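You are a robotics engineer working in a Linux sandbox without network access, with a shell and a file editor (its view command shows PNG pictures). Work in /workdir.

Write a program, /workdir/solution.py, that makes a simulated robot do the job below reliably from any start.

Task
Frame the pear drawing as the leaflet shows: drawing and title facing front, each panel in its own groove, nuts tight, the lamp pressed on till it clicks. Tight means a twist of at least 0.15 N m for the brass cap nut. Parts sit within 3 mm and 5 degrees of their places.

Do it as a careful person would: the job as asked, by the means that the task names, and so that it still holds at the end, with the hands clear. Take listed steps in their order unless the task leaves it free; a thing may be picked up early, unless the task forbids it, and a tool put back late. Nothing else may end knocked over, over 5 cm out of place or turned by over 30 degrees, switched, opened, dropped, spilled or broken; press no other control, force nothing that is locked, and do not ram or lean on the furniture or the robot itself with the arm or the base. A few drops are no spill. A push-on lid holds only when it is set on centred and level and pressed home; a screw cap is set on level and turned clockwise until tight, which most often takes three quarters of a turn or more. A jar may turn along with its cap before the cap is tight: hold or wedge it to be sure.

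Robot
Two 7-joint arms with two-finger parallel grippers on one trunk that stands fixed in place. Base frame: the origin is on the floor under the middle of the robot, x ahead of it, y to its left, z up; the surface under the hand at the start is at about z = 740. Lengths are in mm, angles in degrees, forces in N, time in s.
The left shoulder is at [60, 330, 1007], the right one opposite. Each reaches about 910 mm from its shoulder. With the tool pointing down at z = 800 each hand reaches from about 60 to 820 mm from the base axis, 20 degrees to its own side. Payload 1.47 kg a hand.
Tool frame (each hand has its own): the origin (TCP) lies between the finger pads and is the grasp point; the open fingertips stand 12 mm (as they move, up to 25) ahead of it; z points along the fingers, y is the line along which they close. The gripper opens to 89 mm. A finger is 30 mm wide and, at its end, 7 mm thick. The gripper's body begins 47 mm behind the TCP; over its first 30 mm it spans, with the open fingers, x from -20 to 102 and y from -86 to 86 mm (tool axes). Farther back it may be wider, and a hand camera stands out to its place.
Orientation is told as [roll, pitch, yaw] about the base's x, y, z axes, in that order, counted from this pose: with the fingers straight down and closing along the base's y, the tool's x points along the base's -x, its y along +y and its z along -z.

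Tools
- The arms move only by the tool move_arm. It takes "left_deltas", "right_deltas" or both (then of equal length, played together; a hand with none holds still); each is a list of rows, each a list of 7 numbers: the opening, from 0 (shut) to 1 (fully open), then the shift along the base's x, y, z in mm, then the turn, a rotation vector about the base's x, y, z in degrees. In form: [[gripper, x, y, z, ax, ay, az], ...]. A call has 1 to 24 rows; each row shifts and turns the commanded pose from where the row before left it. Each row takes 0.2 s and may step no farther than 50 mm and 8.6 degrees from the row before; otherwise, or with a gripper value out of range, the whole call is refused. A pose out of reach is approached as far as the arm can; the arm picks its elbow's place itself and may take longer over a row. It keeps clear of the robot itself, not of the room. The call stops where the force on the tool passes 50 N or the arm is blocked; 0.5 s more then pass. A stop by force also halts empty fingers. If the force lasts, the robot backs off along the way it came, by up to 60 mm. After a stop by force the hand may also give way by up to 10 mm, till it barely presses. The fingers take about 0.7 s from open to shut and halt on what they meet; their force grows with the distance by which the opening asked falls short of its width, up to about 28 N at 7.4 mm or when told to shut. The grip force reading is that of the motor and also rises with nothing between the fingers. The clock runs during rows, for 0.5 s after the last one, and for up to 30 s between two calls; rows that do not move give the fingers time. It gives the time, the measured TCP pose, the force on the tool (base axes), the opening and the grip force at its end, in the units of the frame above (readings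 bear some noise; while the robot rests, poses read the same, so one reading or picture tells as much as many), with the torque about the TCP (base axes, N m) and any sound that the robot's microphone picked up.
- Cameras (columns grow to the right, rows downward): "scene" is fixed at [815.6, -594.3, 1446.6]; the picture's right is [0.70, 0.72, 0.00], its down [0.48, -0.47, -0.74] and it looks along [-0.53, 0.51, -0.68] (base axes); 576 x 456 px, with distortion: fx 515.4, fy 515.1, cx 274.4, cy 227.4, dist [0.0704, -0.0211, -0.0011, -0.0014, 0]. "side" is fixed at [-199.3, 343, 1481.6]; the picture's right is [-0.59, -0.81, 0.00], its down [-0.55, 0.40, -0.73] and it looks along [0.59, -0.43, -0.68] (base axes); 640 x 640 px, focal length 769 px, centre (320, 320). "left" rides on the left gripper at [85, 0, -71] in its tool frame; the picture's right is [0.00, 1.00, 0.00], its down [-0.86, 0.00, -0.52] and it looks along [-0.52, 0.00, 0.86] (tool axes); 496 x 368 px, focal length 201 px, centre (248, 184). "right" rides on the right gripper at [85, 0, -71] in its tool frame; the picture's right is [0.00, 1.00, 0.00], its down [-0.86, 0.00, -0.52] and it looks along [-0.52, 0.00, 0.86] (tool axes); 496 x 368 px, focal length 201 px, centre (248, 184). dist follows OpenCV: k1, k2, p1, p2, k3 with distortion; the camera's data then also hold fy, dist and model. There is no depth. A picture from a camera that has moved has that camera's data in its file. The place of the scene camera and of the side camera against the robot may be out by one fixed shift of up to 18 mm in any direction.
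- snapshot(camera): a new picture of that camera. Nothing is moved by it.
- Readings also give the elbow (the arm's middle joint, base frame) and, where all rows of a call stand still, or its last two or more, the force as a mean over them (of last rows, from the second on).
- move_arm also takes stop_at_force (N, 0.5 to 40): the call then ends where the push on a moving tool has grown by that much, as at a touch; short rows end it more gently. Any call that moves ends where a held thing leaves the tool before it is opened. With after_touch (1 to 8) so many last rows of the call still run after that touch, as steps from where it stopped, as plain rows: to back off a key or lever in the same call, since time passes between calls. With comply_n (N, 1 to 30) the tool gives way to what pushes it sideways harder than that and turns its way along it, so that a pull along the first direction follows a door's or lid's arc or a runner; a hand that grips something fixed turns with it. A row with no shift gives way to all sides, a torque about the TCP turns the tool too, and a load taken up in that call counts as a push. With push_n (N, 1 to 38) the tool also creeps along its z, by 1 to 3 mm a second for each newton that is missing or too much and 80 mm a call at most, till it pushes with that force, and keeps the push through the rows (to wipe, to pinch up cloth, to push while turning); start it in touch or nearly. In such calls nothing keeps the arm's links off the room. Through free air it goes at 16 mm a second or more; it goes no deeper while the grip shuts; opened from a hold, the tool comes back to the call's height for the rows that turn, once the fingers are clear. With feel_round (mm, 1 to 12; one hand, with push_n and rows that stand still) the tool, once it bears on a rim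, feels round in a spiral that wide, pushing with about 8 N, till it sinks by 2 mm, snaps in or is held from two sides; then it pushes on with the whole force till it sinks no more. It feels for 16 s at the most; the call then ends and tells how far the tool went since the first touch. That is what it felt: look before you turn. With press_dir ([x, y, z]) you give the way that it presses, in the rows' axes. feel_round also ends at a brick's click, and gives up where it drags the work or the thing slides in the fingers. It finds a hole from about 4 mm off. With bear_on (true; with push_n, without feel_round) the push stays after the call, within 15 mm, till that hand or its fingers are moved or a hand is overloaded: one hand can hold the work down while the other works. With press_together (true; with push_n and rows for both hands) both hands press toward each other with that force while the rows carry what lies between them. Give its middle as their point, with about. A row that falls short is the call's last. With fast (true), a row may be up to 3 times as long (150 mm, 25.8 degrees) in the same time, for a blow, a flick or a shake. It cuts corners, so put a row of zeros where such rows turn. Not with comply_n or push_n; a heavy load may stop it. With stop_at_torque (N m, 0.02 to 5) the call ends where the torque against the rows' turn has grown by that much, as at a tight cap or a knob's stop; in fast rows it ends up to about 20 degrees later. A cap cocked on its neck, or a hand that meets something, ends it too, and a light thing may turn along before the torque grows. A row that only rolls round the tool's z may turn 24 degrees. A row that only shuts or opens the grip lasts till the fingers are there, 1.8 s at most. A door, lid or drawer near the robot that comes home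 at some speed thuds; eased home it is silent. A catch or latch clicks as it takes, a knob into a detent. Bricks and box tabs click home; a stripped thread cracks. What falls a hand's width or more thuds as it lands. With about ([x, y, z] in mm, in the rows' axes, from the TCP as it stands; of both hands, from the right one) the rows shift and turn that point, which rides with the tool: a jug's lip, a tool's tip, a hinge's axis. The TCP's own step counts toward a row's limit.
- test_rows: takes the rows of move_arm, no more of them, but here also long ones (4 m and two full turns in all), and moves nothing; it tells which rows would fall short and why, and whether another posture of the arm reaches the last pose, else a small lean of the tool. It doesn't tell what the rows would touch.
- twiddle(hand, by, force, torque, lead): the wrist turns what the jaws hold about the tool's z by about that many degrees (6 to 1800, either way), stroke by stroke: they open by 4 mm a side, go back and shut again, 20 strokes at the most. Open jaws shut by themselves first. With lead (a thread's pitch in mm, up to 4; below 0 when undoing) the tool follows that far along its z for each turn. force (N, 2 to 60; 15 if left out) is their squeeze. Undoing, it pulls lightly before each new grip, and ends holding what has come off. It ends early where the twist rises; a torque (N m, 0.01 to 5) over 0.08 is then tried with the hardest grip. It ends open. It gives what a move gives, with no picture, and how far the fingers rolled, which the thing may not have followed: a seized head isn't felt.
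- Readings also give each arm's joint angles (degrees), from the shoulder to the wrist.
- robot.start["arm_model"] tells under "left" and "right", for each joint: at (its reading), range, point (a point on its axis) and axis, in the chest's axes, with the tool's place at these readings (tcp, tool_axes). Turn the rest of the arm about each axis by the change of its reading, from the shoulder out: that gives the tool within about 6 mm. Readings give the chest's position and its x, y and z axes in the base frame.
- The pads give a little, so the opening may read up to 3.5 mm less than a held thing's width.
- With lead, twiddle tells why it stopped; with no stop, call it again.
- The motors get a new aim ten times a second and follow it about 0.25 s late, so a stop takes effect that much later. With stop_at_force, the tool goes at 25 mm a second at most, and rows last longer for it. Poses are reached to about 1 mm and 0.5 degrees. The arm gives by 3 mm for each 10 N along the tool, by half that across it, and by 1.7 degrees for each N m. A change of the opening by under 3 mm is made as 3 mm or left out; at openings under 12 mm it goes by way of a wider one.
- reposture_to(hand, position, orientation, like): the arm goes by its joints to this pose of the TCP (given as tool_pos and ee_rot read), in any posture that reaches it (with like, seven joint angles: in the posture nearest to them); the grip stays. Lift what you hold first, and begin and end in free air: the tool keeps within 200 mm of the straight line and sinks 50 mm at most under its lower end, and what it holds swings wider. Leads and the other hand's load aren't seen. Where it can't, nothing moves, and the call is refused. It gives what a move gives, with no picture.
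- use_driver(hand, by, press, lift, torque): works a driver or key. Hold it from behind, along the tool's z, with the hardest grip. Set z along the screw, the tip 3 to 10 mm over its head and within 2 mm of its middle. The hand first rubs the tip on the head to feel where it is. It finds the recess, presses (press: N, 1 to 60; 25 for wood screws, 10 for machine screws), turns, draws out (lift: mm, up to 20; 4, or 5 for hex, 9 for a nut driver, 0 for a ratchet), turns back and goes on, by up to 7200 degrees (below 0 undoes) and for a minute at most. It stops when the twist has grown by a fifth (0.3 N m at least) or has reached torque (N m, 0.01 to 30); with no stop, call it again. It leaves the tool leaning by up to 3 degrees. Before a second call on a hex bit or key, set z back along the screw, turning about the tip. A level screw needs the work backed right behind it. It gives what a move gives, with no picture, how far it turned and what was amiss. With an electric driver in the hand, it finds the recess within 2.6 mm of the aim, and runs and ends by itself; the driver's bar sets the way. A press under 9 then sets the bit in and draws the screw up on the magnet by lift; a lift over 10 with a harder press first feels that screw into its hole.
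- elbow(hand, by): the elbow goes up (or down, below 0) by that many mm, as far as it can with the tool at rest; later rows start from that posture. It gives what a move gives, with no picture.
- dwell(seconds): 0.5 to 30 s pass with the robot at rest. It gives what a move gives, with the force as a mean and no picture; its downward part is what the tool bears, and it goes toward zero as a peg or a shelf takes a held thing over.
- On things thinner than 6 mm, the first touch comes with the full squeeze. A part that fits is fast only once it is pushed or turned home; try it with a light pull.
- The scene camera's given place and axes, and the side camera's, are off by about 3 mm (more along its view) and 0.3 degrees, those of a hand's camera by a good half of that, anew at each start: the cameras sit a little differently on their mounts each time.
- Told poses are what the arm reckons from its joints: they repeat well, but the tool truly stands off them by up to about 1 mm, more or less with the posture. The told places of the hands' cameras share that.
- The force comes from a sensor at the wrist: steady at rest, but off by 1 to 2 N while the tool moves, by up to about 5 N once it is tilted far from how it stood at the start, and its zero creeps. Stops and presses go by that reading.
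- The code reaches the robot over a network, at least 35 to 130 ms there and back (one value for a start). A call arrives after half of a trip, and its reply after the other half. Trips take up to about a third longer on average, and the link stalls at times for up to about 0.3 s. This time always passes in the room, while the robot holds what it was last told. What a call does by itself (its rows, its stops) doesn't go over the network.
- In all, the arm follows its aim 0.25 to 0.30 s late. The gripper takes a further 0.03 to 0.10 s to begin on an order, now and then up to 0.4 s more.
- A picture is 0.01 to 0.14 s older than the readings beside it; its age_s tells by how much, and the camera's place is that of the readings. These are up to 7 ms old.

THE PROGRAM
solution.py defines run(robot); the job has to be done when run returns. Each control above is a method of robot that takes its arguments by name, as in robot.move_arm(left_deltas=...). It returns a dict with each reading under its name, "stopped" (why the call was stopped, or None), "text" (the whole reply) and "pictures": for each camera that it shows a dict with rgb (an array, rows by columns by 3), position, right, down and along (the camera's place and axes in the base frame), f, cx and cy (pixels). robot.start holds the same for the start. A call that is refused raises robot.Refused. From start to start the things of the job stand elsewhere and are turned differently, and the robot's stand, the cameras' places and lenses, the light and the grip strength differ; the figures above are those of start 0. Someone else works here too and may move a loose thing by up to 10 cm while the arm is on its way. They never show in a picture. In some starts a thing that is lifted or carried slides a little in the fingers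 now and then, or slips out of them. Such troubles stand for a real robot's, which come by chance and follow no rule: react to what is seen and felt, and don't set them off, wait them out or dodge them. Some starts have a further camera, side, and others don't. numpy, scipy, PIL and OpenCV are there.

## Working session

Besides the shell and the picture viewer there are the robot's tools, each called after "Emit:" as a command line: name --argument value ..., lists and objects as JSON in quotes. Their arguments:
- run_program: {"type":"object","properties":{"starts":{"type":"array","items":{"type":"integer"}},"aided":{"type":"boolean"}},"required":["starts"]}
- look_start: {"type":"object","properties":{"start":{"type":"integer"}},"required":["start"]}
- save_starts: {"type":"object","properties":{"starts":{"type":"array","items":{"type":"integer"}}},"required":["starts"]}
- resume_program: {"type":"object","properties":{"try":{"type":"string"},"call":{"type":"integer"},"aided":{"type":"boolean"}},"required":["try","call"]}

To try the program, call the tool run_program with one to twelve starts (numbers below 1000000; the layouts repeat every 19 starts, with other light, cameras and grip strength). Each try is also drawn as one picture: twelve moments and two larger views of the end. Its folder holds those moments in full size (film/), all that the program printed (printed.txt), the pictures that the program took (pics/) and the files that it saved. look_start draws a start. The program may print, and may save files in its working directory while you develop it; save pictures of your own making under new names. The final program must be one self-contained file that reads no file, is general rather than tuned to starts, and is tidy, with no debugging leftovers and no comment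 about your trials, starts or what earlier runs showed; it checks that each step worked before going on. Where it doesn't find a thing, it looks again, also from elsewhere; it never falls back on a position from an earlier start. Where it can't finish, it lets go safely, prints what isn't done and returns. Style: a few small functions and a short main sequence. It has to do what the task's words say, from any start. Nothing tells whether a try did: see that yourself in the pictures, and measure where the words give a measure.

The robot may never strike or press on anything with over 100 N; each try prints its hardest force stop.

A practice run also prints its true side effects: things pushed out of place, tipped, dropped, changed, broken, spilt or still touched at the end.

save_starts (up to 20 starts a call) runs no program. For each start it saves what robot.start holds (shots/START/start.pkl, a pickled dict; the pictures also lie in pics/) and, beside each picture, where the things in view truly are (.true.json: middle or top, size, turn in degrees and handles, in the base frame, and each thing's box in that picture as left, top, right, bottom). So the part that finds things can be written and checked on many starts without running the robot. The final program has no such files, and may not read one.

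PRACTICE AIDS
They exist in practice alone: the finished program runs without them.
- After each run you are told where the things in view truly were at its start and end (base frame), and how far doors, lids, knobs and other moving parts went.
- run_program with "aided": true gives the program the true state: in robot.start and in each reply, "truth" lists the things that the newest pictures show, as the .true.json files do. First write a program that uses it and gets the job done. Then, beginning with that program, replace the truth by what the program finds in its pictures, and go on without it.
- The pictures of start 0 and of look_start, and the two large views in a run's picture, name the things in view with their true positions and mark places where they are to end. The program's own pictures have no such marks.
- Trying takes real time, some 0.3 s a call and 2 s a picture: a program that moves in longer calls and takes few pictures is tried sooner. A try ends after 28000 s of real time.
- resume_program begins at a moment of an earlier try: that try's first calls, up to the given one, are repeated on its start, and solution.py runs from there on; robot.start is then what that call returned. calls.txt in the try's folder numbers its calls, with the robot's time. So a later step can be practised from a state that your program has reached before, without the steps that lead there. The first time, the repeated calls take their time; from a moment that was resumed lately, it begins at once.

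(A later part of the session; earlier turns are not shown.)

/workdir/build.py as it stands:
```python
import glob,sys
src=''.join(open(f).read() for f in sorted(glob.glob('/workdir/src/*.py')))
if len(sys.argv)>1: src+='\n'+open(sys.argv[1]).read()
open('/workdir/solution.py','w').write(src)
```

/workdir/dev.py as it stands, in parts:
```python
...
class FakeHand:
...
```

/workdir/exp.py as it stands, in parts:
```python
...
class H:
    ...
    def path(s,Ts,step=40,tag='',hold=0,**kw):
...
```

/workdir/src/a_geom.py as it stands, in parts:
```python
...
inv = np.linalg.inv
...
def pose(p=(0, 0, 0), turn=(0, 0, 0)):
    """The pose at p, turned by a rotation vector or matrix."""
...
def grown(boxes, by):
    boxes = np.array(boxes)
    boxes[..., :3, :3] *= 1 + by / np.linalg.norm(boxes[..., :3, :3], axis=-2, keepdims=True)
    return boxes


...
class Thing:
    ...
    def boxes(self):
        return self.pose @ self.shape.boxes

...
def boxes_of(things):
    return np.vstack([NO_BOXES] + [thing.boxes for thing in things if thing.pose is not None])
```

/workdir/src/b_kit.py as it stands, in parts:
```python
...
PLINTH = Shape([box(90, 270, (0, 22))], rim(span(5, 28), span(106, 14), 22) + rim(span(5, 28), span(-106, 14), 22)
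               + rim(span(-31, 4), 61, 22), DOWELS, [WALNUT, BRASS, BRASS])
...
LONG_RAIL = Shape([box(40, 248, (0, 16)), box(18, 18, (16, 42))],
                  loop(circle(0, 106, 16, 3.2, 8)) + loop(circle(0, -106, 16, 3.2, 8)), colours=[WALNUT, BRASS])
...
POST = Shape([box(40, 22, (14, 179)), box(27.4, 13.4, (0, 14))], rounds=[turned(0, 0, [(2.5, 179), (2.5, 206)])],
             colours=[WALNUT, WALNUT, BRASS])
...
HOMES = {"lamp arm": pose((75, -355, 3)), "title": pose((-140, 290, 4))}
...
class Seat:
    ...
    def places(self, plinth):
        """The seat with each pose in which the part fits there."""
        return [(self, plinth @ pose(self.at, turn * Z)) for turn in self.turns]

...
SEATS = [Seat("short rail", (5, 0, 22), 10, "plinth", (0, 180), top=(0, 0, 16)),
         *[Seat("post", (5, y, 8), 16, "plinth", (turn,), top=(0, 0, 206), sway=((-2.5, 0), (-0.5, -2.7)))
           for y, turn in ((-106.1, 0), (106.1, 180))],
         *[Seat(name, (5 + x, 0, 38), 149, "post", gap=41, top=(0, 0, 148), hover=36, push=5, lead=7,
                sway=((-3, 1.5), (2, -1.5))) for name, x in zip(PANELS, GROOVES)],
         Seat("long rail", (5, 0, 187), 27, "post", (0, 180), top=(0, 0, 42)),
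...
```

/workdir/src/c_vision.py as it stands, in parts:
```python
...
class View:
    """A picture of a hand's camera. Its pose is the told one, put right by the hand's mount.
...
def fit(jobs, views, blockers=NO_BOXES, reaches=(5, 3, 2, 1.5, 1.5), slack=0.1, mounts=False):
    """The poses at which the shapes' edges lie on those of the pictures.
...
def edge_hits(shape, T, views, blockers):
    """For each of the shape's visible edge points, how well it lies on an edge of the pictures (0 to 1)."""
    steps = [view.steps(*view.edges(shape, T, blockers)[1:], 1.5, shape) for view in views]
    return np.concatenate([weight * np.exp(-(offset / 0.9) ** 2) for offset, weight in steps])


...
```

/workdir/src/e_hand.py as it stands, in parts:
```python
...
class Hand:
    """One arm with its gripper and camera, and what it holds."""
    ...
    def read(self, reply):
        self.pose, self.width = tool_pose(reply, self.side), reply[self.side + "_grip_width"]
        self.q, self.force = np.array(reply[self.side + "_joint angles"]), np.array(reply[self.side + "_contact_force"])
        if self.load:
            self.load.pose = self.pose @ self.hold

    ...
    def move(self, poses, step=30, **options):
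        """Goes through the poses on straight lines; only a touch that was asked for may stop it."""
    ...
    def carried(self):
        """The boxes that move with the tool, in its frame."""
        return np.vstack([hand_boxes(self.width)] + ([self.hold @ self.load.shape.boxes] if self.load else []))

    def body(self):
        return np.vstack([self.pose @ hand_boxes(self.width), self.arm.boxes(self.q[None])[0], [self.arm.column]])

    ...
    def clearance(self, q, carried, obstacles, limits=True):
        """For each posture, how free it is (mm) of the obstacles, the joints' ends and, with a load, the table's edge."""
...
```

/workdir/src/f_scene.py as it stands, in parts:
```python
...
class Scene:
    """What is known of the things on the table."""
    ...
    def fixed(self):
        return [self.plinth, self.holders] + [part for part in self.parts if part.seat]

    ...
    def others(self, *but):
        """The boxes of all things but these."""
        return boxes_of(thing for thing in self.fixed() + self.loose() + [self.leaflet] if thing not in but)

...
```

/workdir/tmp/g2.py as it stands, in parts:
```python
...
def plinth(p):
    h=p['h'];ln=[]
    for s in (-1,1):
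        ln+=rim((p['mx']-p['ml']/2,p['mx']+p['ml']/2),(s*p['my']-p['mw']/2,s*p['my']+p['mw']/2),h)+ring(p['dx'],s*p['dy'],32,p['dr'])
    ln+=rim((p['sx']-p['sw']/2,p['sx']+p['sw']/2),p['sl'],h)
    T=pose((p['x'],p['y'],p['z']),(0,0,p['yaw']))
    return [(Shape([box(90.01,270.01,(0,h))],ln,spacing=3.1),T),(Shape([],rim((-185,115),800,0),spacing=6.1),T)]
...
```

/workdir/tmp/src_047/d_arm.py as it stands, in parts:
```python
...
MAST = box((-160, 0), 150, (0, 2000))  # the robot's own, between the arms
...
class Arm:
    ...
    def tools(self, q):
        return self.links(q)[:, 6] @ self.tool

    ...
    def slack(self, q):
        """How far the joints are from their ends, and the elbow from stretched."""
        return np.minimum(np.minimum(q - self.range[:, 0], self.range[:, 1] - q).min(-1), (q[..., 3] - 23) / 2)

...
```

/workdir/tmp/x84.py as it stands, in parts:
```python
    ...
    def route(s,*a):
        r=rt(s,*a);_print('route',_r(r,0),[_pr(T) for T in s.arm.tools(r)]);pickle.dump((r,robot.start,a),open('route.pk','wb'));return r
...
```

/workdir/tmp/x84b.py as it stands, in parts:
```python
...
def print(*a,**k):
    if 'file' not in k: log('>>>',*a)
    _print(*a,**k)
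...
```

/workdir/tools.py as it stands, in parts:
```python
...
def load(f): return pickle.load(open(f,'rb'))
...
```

Emit:
resume_program --try "047_start84" --call 315 --aided true

```text
start 84: the program ran to its end; ended at 628 s after 6 calls; force stops 0; side effects: none; picture: runs/048_start84/film.png
truly, at the start (base frame, mm): short bottom rail middle [320.0, 115.0, 754.0], turned -90.0 degrees; grooved post middle [518.0, -389.0, 757.0], turned 115.0 degrees; grooved post middle [467.0, -289.0, 849.0], turned 116.0 degrees; clear pane middle [477.0, 290.0, 824.0], turned -90.0 degrees; window mount middle [387.0, 290.0, 824.0], turned -90.0 degrees; pear drawing middle [432.0, 290.0, 824.0], turned -90.0 degrees; backing board middle [522.0, 290.0, 824.0], turned -90.0 degrees; long top rail middle [292.0, -173.0, 767.0], turned 103.0 degrees; lamp arm middle [505.0, -350.0, 778.0], turned -90.0 degrees; title plate middle [310.0, 295.0, 763.0], turned -90.0 degrees; brass cap nut middle [420.0, -195.0, 756.0], turned -90.0 degrees; brass cap nut middle [420.0, -255.0, 756.0], turned -90.0 degrees; picture lamp middle [373.0, -347.0, 754.0], turned 21.0 degrees; frame plinth middle [450.0, 5.0, 762.0], turned -90.0 degrees; green parts board middle [415.0, 5.0, 758.0], turned -90.0 degrees; framing leaflet middle [707.0, 63.0, 873.0], turned -98.0 degrees
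truly, at the end (base frame, mm): short bottom rail middle [455.0, 5.0, 776.0], turned -90.0 degrees; grooved post middle [455.0, -101.0, 857.0], turned 90.0 degrees; grooved post middle [455.0, 111.0, 857.0], turned -89.0 degrees; clear pane middle [444.0, 6.0, 858.0], turned -90.0 degrees; window mount middle [452.0, 6.0, 858.0], turned -90.0 degrees; pear drawing middle [459.0, 4.0, 858.0], turned -90.0 degrees; backing board middle [467.0, 6.0, 858.0], turned -90.0 degrees; long top rail middle [456.0, 5.0, 954.0], turned 90.0 degrees; lamp arm middle [505.0, -350.0, 778.0], turned -90.0 degrees; title plate middle [310.0, 295.0, 763.0], turned -90.0 degrees; brass cap nut middle [362.0, -217.0, 756.0], turned -89.0 degrees; brass cap nut middle [420.0, -255.0, 756.0], turned -90.0 degrees; picture lamp middle [373.0, -347.0, 754.0], turned 21.0 degrees
start [338.3, -214.4, 836.4, -80.4, 133.3, -3.5] [-70.0, -52.0, 126.0, 89.0, 18.0, 58.0, -59.0] 52.5 right [310.1, -439.8, 1157.3, -127.2, -127.0, -0.3] [-12.0, -36.0, -7.0, 117.0, -4.0, 99.0, -108.0]
route [[-70.0, -52.0, 126.0, 89.0, 18.0, 58.0, -59.0], [-96.0, -17.0, 97.0, 36.0, 23.0, 129.0, -106.0], [-28.0, -5.0, -24.0, 45.0, -4.0, 161.0, -119.0], [-24.0, -36.0, 0.0, 117.0, 0.0, 99.0, -114.0]] [[338.3, -214.4, 836.4, -80.4, 133.3, -3.5], [382.2, 119.9, 1357.5, -78.8, 152.8, -8.0], [149.2, 482.3, 1355.8, 134.9, -84.0, -1.9], [310.2, 439.9, 1156.9, 127.3, -127.3, 0.0]]
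move_arm 0.0 -> [-100.0, -14.0, 113.0, 37.0, 14.0, 127.0, -102.0] [386.0, 113.5, 1354.3, -78.8, 152.5, -7.7] 621.1 clock: 621.1 left_tool_pos: [386.0, 113.5, 1354.3] left_ee_r {'stopped': None, 'clock': 621.1}
    [([456.0, 5.0, 954.0], 90.0)]
move_arm 0.0 -> [-110.0, 59.0, 146.0, 94.0, -33.0, 135.0, -58.0] [276.8, 475.0, 1223.2, 128.7, -117.2, 0.2] 626.6 clock: 626.6 left_tool_pos: [276.8, 475.0, 1223.2] left_ee_r {'stopped': None, 'clock': 626.6}
    [([456.0, 5.0, 954.0], 90.0)]
move_arm 0.0 -> [-108.0, 67.0, 146.0, 112.0, -39.0, 124.0, -57.0] [310.6, 439.6, 1156.8, 127.1, -127.5, -0.0] 628.1 clock: 628.1 left_tool_pos: [310.6, 439.6, 1156.8] left_ee_r {'stopped': None, 'clock': 628.1}
    [([456.0, 5.0, 954.0], 90.0)]
```

```bash
cd /workdir && ls runs | tail -3 && cat > tmp/x84c.py <<'E'
def run(robot):
    s=robot.start
    print({k:s[k] for k in s if k.startswith('left') or k in('stopped','clock','heard')});print(s['text'][-400:])
    import pickle;pickle.dump({k:s[k] for k in s if k!='pictures'},open('start.pk','wb'))
E
python build.py tmp/x84c.py
```

```text
047_start85
047_start86
048_start84
```

Emit:
resume_program --try "047_start84" --call 316 --aided true

```text
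start 84: the program ran to its end; ended at 618 s after 0 calls; force stops 0; side effects: none; picture: runs/049_start84/film.png
truly, at the start (base frame, mm): short bottom rail middle [320.0, 115.0, 754.0], turned -90.0 degrees; grooved post middle [518.0, -389.0, 757.0], turned 115.0 degrees; grooved post middle [467.0, -289.0, 849.0], turned 116.0 degrees; clear pane middle [477.0, 290.0, 824.0], turned -90.0 degrees; window mount middle [387.0, 290.0, 824.0], turned -90.0 degrees; pear drawing middle [432.0, 290.0, 824.0], turned -90.0 degrees; backing board middle [522.0, 290.0, 824.0], turned -90.0 degrees; long top rail middle [292.0, -173.0, 767.0], turned 103.0 degrees; lamp arm middle [505.0, -350.0, 778.0], turned -90.0 degrees; title plate middle [310.0, 295.0, 763.0], turned -90.0 degrees; brass cap nut middle [420.0, -195.0, 756.0], turned -90.0 degrees; brass cap nut middle [420.0, -255.0, 756.0], turned -90.0 degrees; picture lamp middle [373.0, -347.0, 754.0], turned 21.0 degrees; frame plinth middle [450.0, 5.0, 762.0], turned -90.0 degrees; green parts board middle [415.0, 5.0, 758.0], turned -90.0 degrees; framing leaflet middle [707.0, 63.0, 873.0], turned -98.0 degrees
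truly, at the end (base frame, mm): short bottom rail middle [482.0, -4.0, 776.0], turned -80.0 degrees; grooved post middle [499.0, -109.0, 857.0], turned 99.0 degrees; grooved post middle [465.0, 101.0, 857.0], turned -81.0 degrees; clear pane middle [471.0, -4.0, 858.0], turned -81.0 degrees; window mount middle [479.0, -3.0, 858.0], turned -81.0 degrees; pear drawing middle [486.0, -2.0, 858.0], turned -81.0 degrees; backing board middle [493.0, -1.0, 858.0], turned -81.0 degrees; long top rail middle [482.0, -4.0, 954.0], turned 99.0 degrees; lamp arm middle [505.0, -350.0, 778.0], turned -90.0 degrees; title plate middle [310.0, 295.0, 763.0], turned -90.0 degrees; brass cap nut middle [362.0, -217.0, 756.0], turned -89.0 degrees; brass cap nut middle [420.0, -255.0, 756.0], turned -90.0 degrees; picture lamp middle [373.0, -347.0, 754.0], turned 21.0 degrees
{'stopped': None, 'clock': 618.2, 'left_tool_pos': [365.3, 273.9, 1175.1], 'left_ee_rot': [33.6, 16.6, 95.0], 'left_contact_force': [0.8, -0.8, -0.9], 'left_moment': [0.05, 0.19, -0.1], 'left_grip_width': 52.5, 'left_finger_force': 0.0, 'left_joint angles': [-80.9, -8.7, 69.7, 86.6, 22.5, 131.2, -94.4], 'left_elbow': [103.9, 296.0, 1298.9], 'heard': 'thud'}
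[310.3, -439.6, 1157.1]
right_ee_rot: [0.0, 0.3, -90.1]
right_contact_force: [0.0, 0.0, 0.4]
right_moment: [0.0, 0.0, 0.0]
right_grip_width: 12.2
right_finger_force: 0.0
right_joint angles: [-11.5, -36.2, -7.3, 116.9, -4.1, 99.2, -107.9]
right_elbow: [-70.0, -310.0, 1274.0]
chest position: [0.2, -0.1, 1006.9]
chest axes: [[1.0, 0.0002, 0.0], [-0.0002, 1.0, 0.0001], [0.0, -0.0001, 1.0]]
heard: thud
```

```bash
cd /workdir && python build.py && cat > tmp/r84.py <<'E'
exec(open('/workdir/dev.py').read())
r,start,a=load('/workdir/runs/048_start84/route.pk')
class R: pass
robot=R();robot.start=start
sc=Scene();hands=[Hand(robot,s,sc) for s in('left','right')];hands[0].other,hands[1].other=hands[1],hands[0]
B=pose((450,5,746));sc.board=sc.holders.pose=sc.plinth.pose=B;sc.leaflet.pose=pose((707,63,740),-8*Z);sc.known=True
free=list(sc.parts)
for seat in SEATS[:8]:
    p=[p for p in free if p.name==seat.name][0];free.remove(p);p.seat=seat;p.pose=seat.places(B)[0][1]
for p,T in zip(free,[pose((362,-217,746)),pose((420,-255,746)),B@HOMES['lamp arm'],pose((373,-347,746),111*Z),B@HOMES['title']]): p.pose=T
L=hands[0]
if __name__=='__main__':
    q1=np.array([-80.9, -8.7, 69.7, 86.6, 22.5, 131.2, -94.4])
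    fr=boxes_of(sc.fixed()[2:])
    for n in (10,46):
        q=np.linspace(L.q,q1,n);print(n,L.clearance(q,L.carried(),fr,False))
    print(L.arm.tools(np.linspace(L.q,q1,10))[:,:3,3])
E
python tmp/r84.py
```

```text
10 [25.   25.   -4.27 19.95 25.   25.   25.   25.   25.   25.  ]
46 [25.   25.   25.   25.   25.   25.   25.   25.   22.08  7.62 -4.27 -4.9   0.55  2.37  8.66 19.95 25.   25.   25.   25.   25.   25.   25.   25.   25.   25.   25.   25.   25.   25.   25.   25.   25.
 25.   25.   25.   25.   25.   25.   25.   25.   25.   25.   25.   25.   25.  ]
[[ 338.45 -214.65  836.  ]
 [ 375.88 -174.05  896.56]
 [ 404.55 -124.82  951.69]
 [ 423.88  -69.37 1000.55]
 [ 433.77  -10.15 1042.84]
 [ 434.55   50.47 1078.77]
 [ 426.96  110.48 1108.95]
 [ 412.06  168.31 1134.31]
 [ 391.12  222.97 1155.9 ]
 [ 365.5   274.02 1174.8 ]]
```

```bash
cd /workdir && cat > tmp/r84b.py <<'E'
__name__='x'
exec(open('/workdir/tmp/r84.py').read())
goal,qg,obs=a
q1=np.array([-80.9, -8.7, 69.7, 86.6, 22.5, 131.2, -94.4])
print('ends',L.clearance(np.array([L.q,qg]),L.carried(),obs), 'slack',L.arm.slack(L.q))
groups=dict(scene=sc.boxes(),column=np.array([L.arm.column]),keep=np.array([L.other.arm.keep_out]),mast=np.array([MAST]),other=grown(L.other.body(),10))
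for k,b in groups.items(): print(k,L.clearance(np.linspace(L.q,q1,10),L.carried(),b,False))
at = np.r_[np.linspace(0, 1, 10), np.linspace(1, 2, 24), np.linspace(2, 3, 10)];blend=np.maximum(0, 1 - np.abs(at[:, None] - range(4)))
print(L.clearance(blend@r,L.carried(),obs))
print(L.arm.range)
rng=np.random.default_rng(1)
fr=boxes_of(sc.fixed()[2:])
for i in range(12):
    o=obs.copy();o[:,:3,3]+=rng.normal(size=(len(o),3))*.7
    t=time.time();R=L.route(goal,qg,o)
    if R is None: print(None);continue
    fine=np.vstack([np.linspace(x,y,80) for x,y in zip(R,R[1:])])
    print(R[1].round(),R[2].round(),L.clearance(blend@R,L.carried(),o).min(),L.clearance(fine,L.carried(),o).min(),round(time.time()-t,1))
E
python tmp/r84b.py
```

```text
ends [-85.8  25. ] slack 32.85
scene [25.   25.   -4.27 19.95 25.   25.   25.   25.   25.   25.  ]
column [25. 25. 25. 25. 25. 25. 25. 25. 25. 25.]
keep [13.2 25.  25.  25.  25.  25.  25.  25.  25.  25. ]
mast [-85.8  -68.69 -51.27 -33.77  -5.65  24.2   25.    25.    25.    25.  ]
other [25. 25. 25. 25. 25. 25. 25. 25. 25. 25.]
[-85.92 -69.58 -55.1  -35.12 -10.96  12.98  25.    25.    25.    25.    25.    25.    25.    25.    25.    25.    25.    25.    25.    25.    25.    25.    25.    25.    25.    25.    25.    25.
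  25.    25.    25.    25.    25.    25.    25.    25.    25.    25.    25.    25.    25.    25.    25.    25.  ]
[[-175.  175.]
 [-116.  118.]
 [-175.  175.]
 [  -3.  181.]
 [-175.  175.]
 [ -95.  178.]
 [-175.  175.]]
[ -96.  -17.   97.   36.   23.  129. -106.] [ -28.   -5.  -24.   45.   -4.  161. -119.] -85.94639432476096 -85.94639432476096 0.1
[ -96.  -17.   97.   36.   23.  129. -106.] [ -28.   -5.  -24.   45.   -4.  161. -119.] -86.39027781596332 -86.39027781596332 0.1
[ -96.  -17.   97.   36.   23.  129. -106.] [ -28.   -5.  -24.   45.   -4.  161. -119.] -85.75531041618838 -85.75531041618838 0.1
[ -96.  -17.   97.   36.   23.  129. -106.] [ -28.   -5.  -24.   45.   -4.  161. -119.] -85.39940201143372 -85.39940201143372 0.1
[ -96.  -17.   97.   36.   23.  129. -106.] [ -28.   -5.  -24.   45.   -4.  161. -119.] -86.7288824515142 -86.7288824515142 0.1
[ -96.  -17.   97.   36.   23.  129. -106.] [ -28.   -5.  -24.   45.   -4.  161. -119.] -86.57230083855534 -86.57230083855534 0.1
[ -96.  -17.   97.   36.   23.  129. -106.] [ -28.   -5.  -24.   45.   -4.  161. -119.] -86.34447900538291 -86.34447900538291 0.1
[ -96.  -17.   97.   36.   23.  129. -106.] [ -28.   -5.  -24.   45.   -4.  161. -119.] -85.20026175594147 -85.20026175594147 0.1
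[ -96.  -17.   97.   36.   23.  129. -106.] [ -28.   -5.  -24.   45.   -4.  161. -119.] -85.05052146237287 -85.05052146237287 0.1
[ -96.  -17.   97.   36.   23.  129. -106.] [ -28.   -5.  -24.   45.   -4.  161. -119.] -86.39256666810088 -86.39256666810088 0.1
[ -96.  -17.   97.   36.   23.  129. -106.] [ -28.   -5.  -24.   45.   -4.  161. -119.] -86.31464879579866 -86.31464879579866 0.1
[ -96.  -17.   97.   36.   23.  129. -106.] [ -28.   -5.  -24.   45.   -4.  161. -119.] -85.65715046782495 -85.65715046782495 0.1
```

```bash
cd /workdir; grep -n "\.route(\|\.go(\|\.obstacles(\|\.clearance(" src/*.py | cut -c1-150; cat > tmp/pm.py <<'E'
exec(open('/workdir/dev.py').read())
import os
def restore(st):
    sc=Scene();sc.board=sc.holders.pose=st['board'];sc.plinth.pose=st['plinth'];sc.leaflet.pose=st['leaflet'];sc.known=True
    for p,(T,k) in zip(sc.parts,st['parts']): p.pose,p.seat=T,None if k is None else SEATS[k]
    return sc
rng=np.random.default_rng(0)
def stats(sc,part,views,move):
    built=[sc.plinth]+[p for p in sc.parts if p.seat and p is not part]
    old=[t.pose for t in built]
    for t in built: t.pose=move@t.pose
    P=sc.plinth.pose
    F=fit([(PLINTH,P,(0.4,0.4,0.4,0.1,0.1,0.1),P)],views,sc.others(sc.plinth),(3,2,1.5,1.5),0.8)[0]
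    h0=edge_hits(PLINTH,F,views,grown(sc.others(sc.plinth),-0.3))
    wood=[t for t in built if t.shape in(PLINTH,POST,LONG_RAIL)]
    h=np.concatenate([edge_hits(t.shape,F@inv(P)@t.pose,views,grown(sc.others(t),-0.3)) for t in wood])
    for t,T in zip(built,old): t.pose=T
    return len(h0),h0.mean() if len(h0) else 0,len(h),h.mean() if len(h) else 0
if __name__=='__main__':
    out=[]
    for run in sys.argv[2:]:
        for f in sorted(glob.glob(f'/workdir/runs/{run}/m*.pk'),key=lambda f:int(os.path.basename(f)[1:-3])):
            m=load(f)
            if m.get('seat') is None: continue
            sc=restore(m['state']);hs={k:FakeHand(k) for k in('left','right')}
            for k in hs: hs[k].mount=m['state']['mounts'][k]
            views=[View(p,hs[k],rb) for p,k,rb in m['views']];part=sc.parts[m['part']];part.pose=m['T'];P=sc.plinth.pose
            a=rng.uniform(0,7);mv=P@pose(rng.uniform(10,60)*np.array([np.cos(a),np.sin(a),0]),rng.normal()*6*Z)@inv(P)
            out.append((run,os.path.basename(f),m['seat'],len(views),stats(sc,part,views,pose()),stats(sc,part,views,mv)))
    pickle.dump(out,open(sys.argv[1],'wb'))
E
ls runs/046_start76/m*.pk | wc -l; (OMP_NUM_THREADS=1 python tmp/pm.py tmp/pm1.pk 046_start{76,77,78,79} 041_start{64,65,66,67,68} & OMP_NUM_THREADS=1 python tmp/pm.py tmp/pm2.pk 046_start{80,92,93,94} 041_start{69,70,71,72,74,75}; wait); python - <<'E'
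import pickle,numpy as np
np.set_printoptions(precision=2,suppress=True,linewidth=200)
o=pickle.load(open('/workdir/tmp/pm1.pk','rb'))+pickle.load(open('/workdir/tmp/pm2.pk','rb'))
print(len(o))
for s in range(13):
    A=np.array([r[4] for r in o if r[2]==s]);B=np.array([r[5] for r in o if r[2]==s])
    print(s,len(A),'plinth n',np.percentile(A[:,0],[0,10]),'ok',np.percentile(A[:,1],[0,5,50]),'moved',np.percentile(B[:,1],[50,90,100]),'| all n',np.percentile(A[:,2],[0,10]),'ok',np.percentile(A[:,3],[0,5,50]),'moved',np.percentile(B[:,3],[50,90,100]))
E
```

```text
src/e_hand.py:78:        return separation(np.array(poses)[:, None] @ hand_boxes(self.width), np.vstack([self.obstacles(), self.other.body()]))
src/e_hand.py:107:                free = np.where(miss < 1, self.clearance(q, carried, obstacles).min(1), -99)
src/e_hand.py:116:        free_ends = self.clearance(q_ends, carried, obstacles)
src/e_hand.py:127:            free, tips = self.clearance(q, carried, obstacles), self.arm.tools(q.reshape(-1, 7))[:, :3, 3]
src/e_hand.py:139:        if not self.other.load and self.clearance(onward, self.carried(), self.other.body(), False).min() < ROOM:
src/e_hand.py:141:        if not self.go(goal, onward, then) and (self.other.load or not self.other.park() or not self.go(goal, onward, then)):
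src/e_hand.py:146:        obstacles = np.vstack([self.obstacles(), grown(self.other.body(), 10)])
src/e_hand.py:147:        route = self.route(goal, onward[0], obstacles)
src/e_hand.py:152:        wanted = min(15, self.clearance(np.r_[route, onward], NO_BOXES, obstacles).min()) - 3
src/e_hand.py:153:        if miss[0] > 2 or self.clearance(q[0], NO_BOXES, obstacles).min() < wanted:
src/e_hand.py:189:            clear = separation(self.pose @ self.carried()[None], self.obstacles())[0] > 12
src/e_hand.py:198:        q, free = self.postures(rests[:, None], self.carried(), np.vstack([self.obstacles(), self.other.body()]))
src/e_hand.py:200:        return norm(gap(self.pose, rests[k])[0]) > 20 and self.go(rests[k], q[k:k + 1])
src/e_hand.py:211:        q, free = hand.postures(tools[:, None], hand.carried(), np.vstack([hand.obstacles(), grown(avoid, 15)]))
src/g_plan.py:134:        cost = poorness + end_cost(start @ tools, width, lift_for(part), hand.obstacles(part))
src/g_plan.py:144:        down, obstacles = raised(goal, seat.gap), hand.obstacles(part)
src/h_work.py:210:        q, free = hand.postures(np.stack([above, raised(tools, 8)], 1), hand_boxes(0), hand.obstacles(part))
86
856
0 74 plinth n [319.  386.3] ok [0.46 0.5  0.63] moved [0.15 0.23 0.3 ] | all n [319.  386.3] ok [0.46 0.5  0.63] moved [0.15 0.23 0.3 ]
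1 93 plinth n [0. 9.] ok [0.   0.   0.61] moved [0.15 0.24 0.38] | all n [0. 9.] ok [0.  0.  0.6] moved [0.15 0.25 0.38]
2 72 plinth n [276.  339.7] ok [0.44 0.48 0.62] moved [0.17 0.27 0.36] | all n [282.  339.7] ok [0.44 0.47 0.59] moved [0.18 0.27 0.36]
3 56 plinth n [341.  389.5] ok [0.62 0.64 0.72] moved [0.21 0.29 0.4 ] | all n [795.  950.5] ok [0.52 0.54 0.67] moved [0.21 0.27 0.32]
4 55 plinth n [212.  319.8] ok [0.57 0.6  0.73] moved [0.21 0.3  0.34] | all n [673.  728.2] ok [0.47 0.48 0.65] moved [0.21 0.27 0.32]
5 52 plinth n [215.  321.1] ok [0.61 0.64 0.76] moved [0.22 0.3  0.4 ] | all n [659.  741.8] ok [0.43 0.48 0.67] moved [0.2  0.28 0.31]
6 62 plinth n [220.  234.3] ok [0.45 0.61 0.74] moved [0.23 0.29 0.43] | all n [606.  662.1] ok [0.46 0.55 0.67] moved [0.22 0.28 0.41]
7 88 plinth n [131.  213.7] ok [0.29 0.37 0.69] moved [0.19 0.32 0.45] | all n [261.  438.4] ok [0.45 0.48 0.7 ] moved [0.2  0.28 0.44]
8 42 plinth n [ 45.  193.1] ok [0.45 0.53 0.65] moved [0.22 0.28 0.35] | all n [423.  988.5] ok [0.34 0.49 0.63] moved [0.18 0.24 0.26]
9 82 plinth n [232.  272.1] ok [0.31 0.48 0.63] moved [0.17 0.25 0.42] | all n [777.  842.2] ok [0.34 0.48 0.6 ] moved [0.15 0.21 0.28]
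10 81 plinth n [181. 192.] ok [0.44 0.52 0.67] moved [0.19 0.3  0.35] | all n [1016. 1047.] ok [0.45 0.49 0.65] moved [0.19 0.24 0.28]
11 65 plinth n [ 90.  109.4] ok [0.51 0.57 0.77] moved [0.22 0.34 0.42] | all n [488.  502.4] ok [0.47 0.5  0.62] moved [0.17 0.24 0.3 ]
12 34 plinth n [200.  323.6] ok [0.31 0.34 0.47] moved [0.15 0.21 0.25] | all n [577.  625.1] ok [0.25 0.27 0.47] moved [0.14 0.2  0.21]
```

```bash
cd /workdir && python - <<'E'
import pickle,numpy as np
o=pickle.load(open('/workdir/tmp/pm1.pk','rb'))+pickle.load(open('/workdir/tmp/pm2.pk','rb'))
for r in o:
    if r[4][3]<0.42: print(r[:4],np.round(r[4],2).tolist(),np.round(r[5],2).tolist())
for t in(.2,.25,.28,.3,.33): print(t,np.mean([r[5][2]>150 and r[5][3]<t for r in o]).round(2),np.mean([r[5][0]>150 and r[5][1]<t for r in o]).round(2))
E
sed -n 105,236p src/g_plan.py
```

```text
('046_start76', 'm353.pk', 8, 2) [101.0, 0.45, 517.0, 0.34] [192.0, 0.08, 766.0, 0.11]
('046_start76', 'm391.pk', 9, 2) [350.0, 0.47, 1274.0, 0.41] [233.0, 0.19, 1000.0, 0.12]
('046_start76', 'm631.pk', 12, 2) [200.0, 0.31, 620.0, 0.41] [191.0, 0.1, 506.0, 0.14]
('046_start78', 'm66.pk', 1, 1) [11.0, 0.27, 11.0, 0.27] [49.0, 0.15, 49.0, 0.15]
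('046_start78', 'm68.pk', 1, 1) [0, 0, 0, 0] [26.0, 0.18, 26.0, 0.18]
('046_start78', 'm72.pk', 1, 1) [0, 0, 0, 0] [1.0, 0.0, 1.0, 0.0]
('046_start78', 'm74.pk', 1, 1) [17.0, 0.3, 17.0, 0.3] [27.0, 0.07, 27.0, 0.07]
('046_start78', 'm76.pk', 1, 1) [11.0, 0.11, 11.0, 0.11] [36.0, 0.16, 36.0, 0.16]
('046_start78', 'm78.pk', 1, 1) [0, 0, 0, 0] [36.0, 0.08, 36.0, 0.08]
('046_start78', 'm82.pk', 1, 1) [0, 0, 0, 0] [26.0, 0.14, 26.0, 0.14]
('046_start78', 'm84.pk', 1, 1) [0, 0, 0, 0] [54.0, 0.28, 54.0, 0.28]
('046_start78', 'm86.pk', 1, 1) [17.0, 0.31, 17.0, 0.31] [2.0, 0.33, 2.0, 0.33]
('046_start78', 'm88.pk', 1, 1) [11.0, 0.12, 11.0, 0.12] [55.0, 0.14, 55.0, 0.14]
('046_start78', 'm90.pk', 1, 1) [9.0, 0.12, 9.0, 0.12] [11.0, 0.09, 11.0, 0.09]
('046_start78', 'm92.pk', 1, 1) [9.0, 0.07, 9.0, 0.07] [35.0, 0.06, 35.0, 0.06]
('046_start78', 'm94.pk', 1, 1) [9.0, 0.08, 9.0, 0.08] [49.0, 0.23, 49.0, 0.23]
('046_start78', 'm96.pk', 1, 1) [9.0, 0.09, 9.0, 0.09] [41.0, 0.16, 41.0, 0.16]
('046_start78', 'm99.pk', 1, 1) [0, 0, 0, 0] [51.0, 0.14, 51.0, 0.14]
('046_start78', 'm101.pk', 1, 1) [0, 0, 0, 0] [14.0, 0.01, 14.0, 0.01]
('046_start78', 'm103.pk', 1, 1) [9.0, 0.23, 9.0, 0.23] [33.0, 0.27, 33.0, 0.27]
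('046_start78', 'm105.pk', 1, 1) [0, 0, 0, 0] [0, 0, 0, 0]
('046_start78', 'm107.pk', 1, 1) [0, 0, 0, 0] [29.0, 0.16, 29.0, 0.16]
('046_start79', 'm100.pk', 1, 2) [246.0, 0.38, 251.0, 0.38] [298.0, 0.16, 298.0, 0.16]
('046_start79', 'm106.pk', 1, 2) [242.0, 0.41, 269.0, 0.39] [232.0, 0.35, 325.0, 0.28]
('046_start79', 'm112.pk', 1, 2) [245.0, 0.39, 251.0, 0.38] [291.0, 0.2, 295.0, 0.2]
('041_start64', 'm519.pk', 12, 2) [400.0, 0.38, 819.0, 0.42] [256.0, 0.11, 479.0, 0.13]
('041_start67', 'm99.pk', 1, 2) [258.0, 0.39, 285.0, 0.37] [291.0, 0.23, 374.0, 0.23]
('041_start67', 'm102.pk', 1, 2) [238.0, 0.4, 267.0, 0.37] [277.0, 0.21, 346.0, 0.26]
('041_start67', 'm105.pk', 1, 2) [241.0, 0.35, 269.0, 0.34] [252.0, 0.2, 295.0, 0.18]
('041_start67', 'm398.pk', 9, 2) [233.0, 0.31, 862.0, 0.34] [242.0, 0.14, 759.0, 0.13]
('041_start67', 'm401.pk', 9, 2) [232.0, 0.38, 817.0, 0.4] [292.0, 0.11, 902.0, 0.11]
('041_start68', 'm542.pk', 12, 2) [425.0, 0.33, 870.0, 0.25] [451.0, 0.2, 878.0, 0.2]
('041_start68', 'm545.pk', 12, 2) [382.0, 0.35, 811.0, 0.26] [363.0, 0.19, 625.0, 0.13]
('046_start80', 'm853.pk', 12, 2) [405.0, 0.46, 780.0, 0.34] [425.0, 0.14, 714.0, 0.1]
('046_start80', 'm856.pk', 12, 2) [377.0, 0.42, 771.0, 0.31] [402.0, 0.09, 793.0, 0.1]
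('046_start93', 'm118.pk', 1, 2) [391.0, 0.48, 672.0, 0.4] [433.0, 0.07, 770.0, 0.13]
('046_start93', 'm465.pk', 12, 2) [419.0, 0.38, 858.0, 0.4] [505.0, 0.12, 867.0, 0.1]
('046_start94', 'm570.pk', 12, 2) [383.0, 0.47, 827.0, 0.33] [469.0, 0.2, 865.0, 0.16]
('046_start94', 'm573.pk', 12, 2) [341.0, 0.37, 773.0, 0.27] [368.0, 0.2, 785.0, 0.2]
0.2 0.61 0.5
0.25 0.85 0.75
0.28 0.92 0.81
0.3 0.94 0.85
0.33 0.96 0.89

def arm_cost(hand, paths, obstacles):
    """The postures in which to begin the paths, and what they cost for lack of room and for a strained wrist."""
    q, free = hand.postures(paths, NO_BOXES, obstacles)
    strain = np.abs(q[:, 2]) / 40 + 3 * (q[:, 6] / 150) ** 4 + 2 * (q[:, 4] / 120) ** 2 + 8 * np.exp(-(q[:, 5] / 15) ** 2)
    return q, np.where(free > 6, ((ROOM - free) / 6) ** 2 + strain, np.inf)


def shortlist(tools, cost):
    """Of the tool poses that aren't much dearer than the cheapest, the best two of those that are turned alike."""
    order, kinds = np.argsort(cost), {}
    for k in order[cost[order] < cost.min(initial=1e9) + 25]:
        kinds.setdefault((tools[k, :3, :3].round(2) + 0).tobytes(), []).append(k)
    return np.array([k for kind in kinds.values() for k in kind[:2]], int)


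def lift_for(part):
    return 165 if part.name in PANELS else 45


def toppled(part):
    """Whether it is the title, and has to be set up before it can be held firmly enough for its slot."""
    return part.shape is TITLE and part.pose[2, 2] < 0.9


def holds_on(hands, part, start):
    """The grasps that have room where the part lies at the start: each a hand, a width, tool poses and their costs."""
    holds = []
    for hand, (width, tools, poorness) in itertools.product(hands, grasps(part.shape, tuple(start[2, :3].round()))):
        cost = poorness + end_cost(start @ tools, width, lift_for(part), hand.obstacles(part))
        cost += sum(3 * (plan.hand is hand) + 3 * (angle(tools[:, :3, 2], plan.tool[:3, 2]) < 10) for plan in part.tried)
        holds.append((hand, width, tools[np.isfinite(cost)], cost[np.isfinite(cost)]))
    return holds


def best_plan(holds, part, start, places):
    """The cheapest plan from the start (None: it is held already) to one of the places, each a seat and a pose."""
    plans = []
    for (hand, width, tools, at_start), (seat, goal) in itertools.product(holds, places):
        down, obstacles = raised(goal, seat.gap), hand.obstacles(part)
        cost = at_start + end_cost(down @ tools, width, seat.depth + seat.hover - seat.gap, obstacles)
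        if seat.name == "nut":  # it is screwed on about the tool's axis
            cost[tools[:, 2, 2] > -0.99] = np.inf
        k = shortlist(tools, cost)
        if not len(k):
            continue
        way_in = [seat.over(goal), seat.poised(goal, seat.hover - seat.lead), down]
        ends = [[T @ tools[k] for T in way_in] + [down @ tools[k] @ pose(-APPROACH * Z)]]
        if start is not None:
            ends.insert(0, (start @ tools[k] @ pose(-APPROACH * Z), start @ tools[k], raised(start @ tools[k], lift_for(part))))
        postures, costs = zip(*[arm_cost(hand, np.stack(end, 1), obstacles) for end in ends])
        total = cost[k] + sum(costs) + norm(postures[0] - postures[-1]) / 100
        j = total.argmin()
        plans.append(Plan(total[j], hand, part, tools[k[j]], width, seat, goal, [q[j] for q in postures]))
    return cheapest(plans)


def cheapest(plans):
    return min((plan for plan in plans if plan and np.isfinite(plan.cost)), key=lambda plan: plan.cost, default=None)


def places_for(scene, name):
    return [place for seat in scene.empty() if seat.name == name for place in seat.places(scene.plinth.pose)]


def rests(scene, part):
    """Free places where the part could be put down, the handiest first."""
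    shape, lies = part.shape, [pose(turn=turn) for turn in (0 * X, *OTHER_LIES.get(part.shape, ()))]
    spots = RANDOM.uniform((-190, -540, 0), (330, 540, 0), (8000, 3))
    poses = np.array([scene.board @ pose(spot, RANDOM.integers(24) * 15 * Z) @ lies[k % len(lies)] @ pose(-shape.middle)
                      for k, spot in enumerate(spots)])
    corners = apply(poses, shape.corners)
    floors = scene.floor(corners.reshape(-1, 3)).reshape(len(poses), -1)
    poses[:, 2, 3] += floors[:, 0] - corners[..., 2].min(1)
    others = np.vstack([scene.others(part), [scene.plinth.pose @ WORK_ROOM]])
    room = separation(poses[:, None] @ shape.boxes, others, 45)
    ok = (room > 10) & (np.ptp(floors, axis=1) == 0) & (apply(inv(scene.board), corners)[..., 0].min(1) > TABLE_EDGE + 35)
    handiness = room - 0.1 * norm(apply(poses, [shape.middle])[:, 0, :2] - (440, 0)) + RANDOM.normal(0, 15, len(poses))
    return poses[ok][np.argsort(-handiness[ok])[:200]]


def rest_plan(hands, part, holder=None):
    """A plan to put the part down where it can best be taken on to its seat; the holder may have it in hand already.

    A post had better lie than stand; a toppled nut or title is set up by a quarter turn at a time."""
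    scene, start, plans = hands[0].scene, None if holder else part.pose, []
    holds = [(holder, holder.span, inv(holder.hold)[None], np.zeros(1))] if holder else holds_on(hands, part, start)
    seat, spots = (RACK, [scene.rack[part.name]]) if part.name in PANELS else (REST, rests(scene, part))
    if part.shape is NUT:
        seat, spots = TURN_OVER, spots[:42]
    if topples := part.shape in (NUT, TITLE):
        spots = sorted(spots[:120], key=lambda rest: -round(rest[2, 2]))
    for k, rest in enumerate(spots):
        if plan := best_plan(holds, part, start, seat.places(rest)):
            righted = [place for spot in spots if topples and round(spot[2, 2] - rest[2, 2]) == 1 for place in seat.places(spot)]
            onward = best_plan(holds_on(hands, part, rest), part, rest, righted[:12] or places_for(scene, part.name))
            plan.cost += (onward.cost if onward else 200) + 60 * (rest[2, 2] if part.shape is POST else 1 - rest[2, 2])
            plans.append(plan)
        if sum(plan.cost < 200 for plan in plans) > (1 if seat is TURN_OVER else 10) or k % 42 == 41 and plans:
            break
    return cheapest(plans)


def in_the_way(scene, part, at, rise):
    """The loose things that the part meets as it rises from a pose."""
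    boxes = np.array([raised(at, height) for height in np.linspace(0, rise, 6)])[:, None] @ part.shape.boxes
    gaps = [(thing, separation(boxes, thing.boxes)) for thing in scene.loose() if thing is not part]
    return [thing for thing, gap in gaps if gap.min() < (min(gap[0], 0) - 4 if at is part.pose else 3)]


def next_plan(hands, name):
    """A plan to seat a part of this name, or first to move something out of the way or to a handier place."""
    scene = hands[0].scene
    parts = [part for part in scene.loose() if part.name == name]
    if not parts:
        raise Trouble(f"the {name} is not in sight")
    plans, hindrances = [], []
    for part, seat in itertools.product(parts, [seat for seat in scene.empty() if seat.name == name]):
        places = seat.places(scene.plinth.pose)
        on_top = in_the_way(scene, part, part.pose, lift_for(part))
        on_seat = in_the_way(scene, part, places[0][1], seat.depth + seat.hover)
        hindrances += on_top + on_seat
        if not on_top + on_seat and not toppled(part):
            plans.append(best_plan(holds_on(hands, part, part.pose), part, part.pose, places))
    plans = list(filter(None, plans))
    if plans:
        return min(plans, key=lambda plan: 1.1 * plan.cost + min(
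            [60] + [twin.cost for twin in plans if twin.part is not plan.part and twin.seat is not plan.seat]))
    neighbours = [thing for thing in scene.loose() if separation(thing.boxes[None], boxes_of(parts))[0] < 30]
    for thing in dict.fromkeys(hindrances + parts + neighbours):
        if not in_the_way(scene, thing, thing.pose, lift_for(thing)) and (plan := rest_plan(hands, thing)):
            return plan
```

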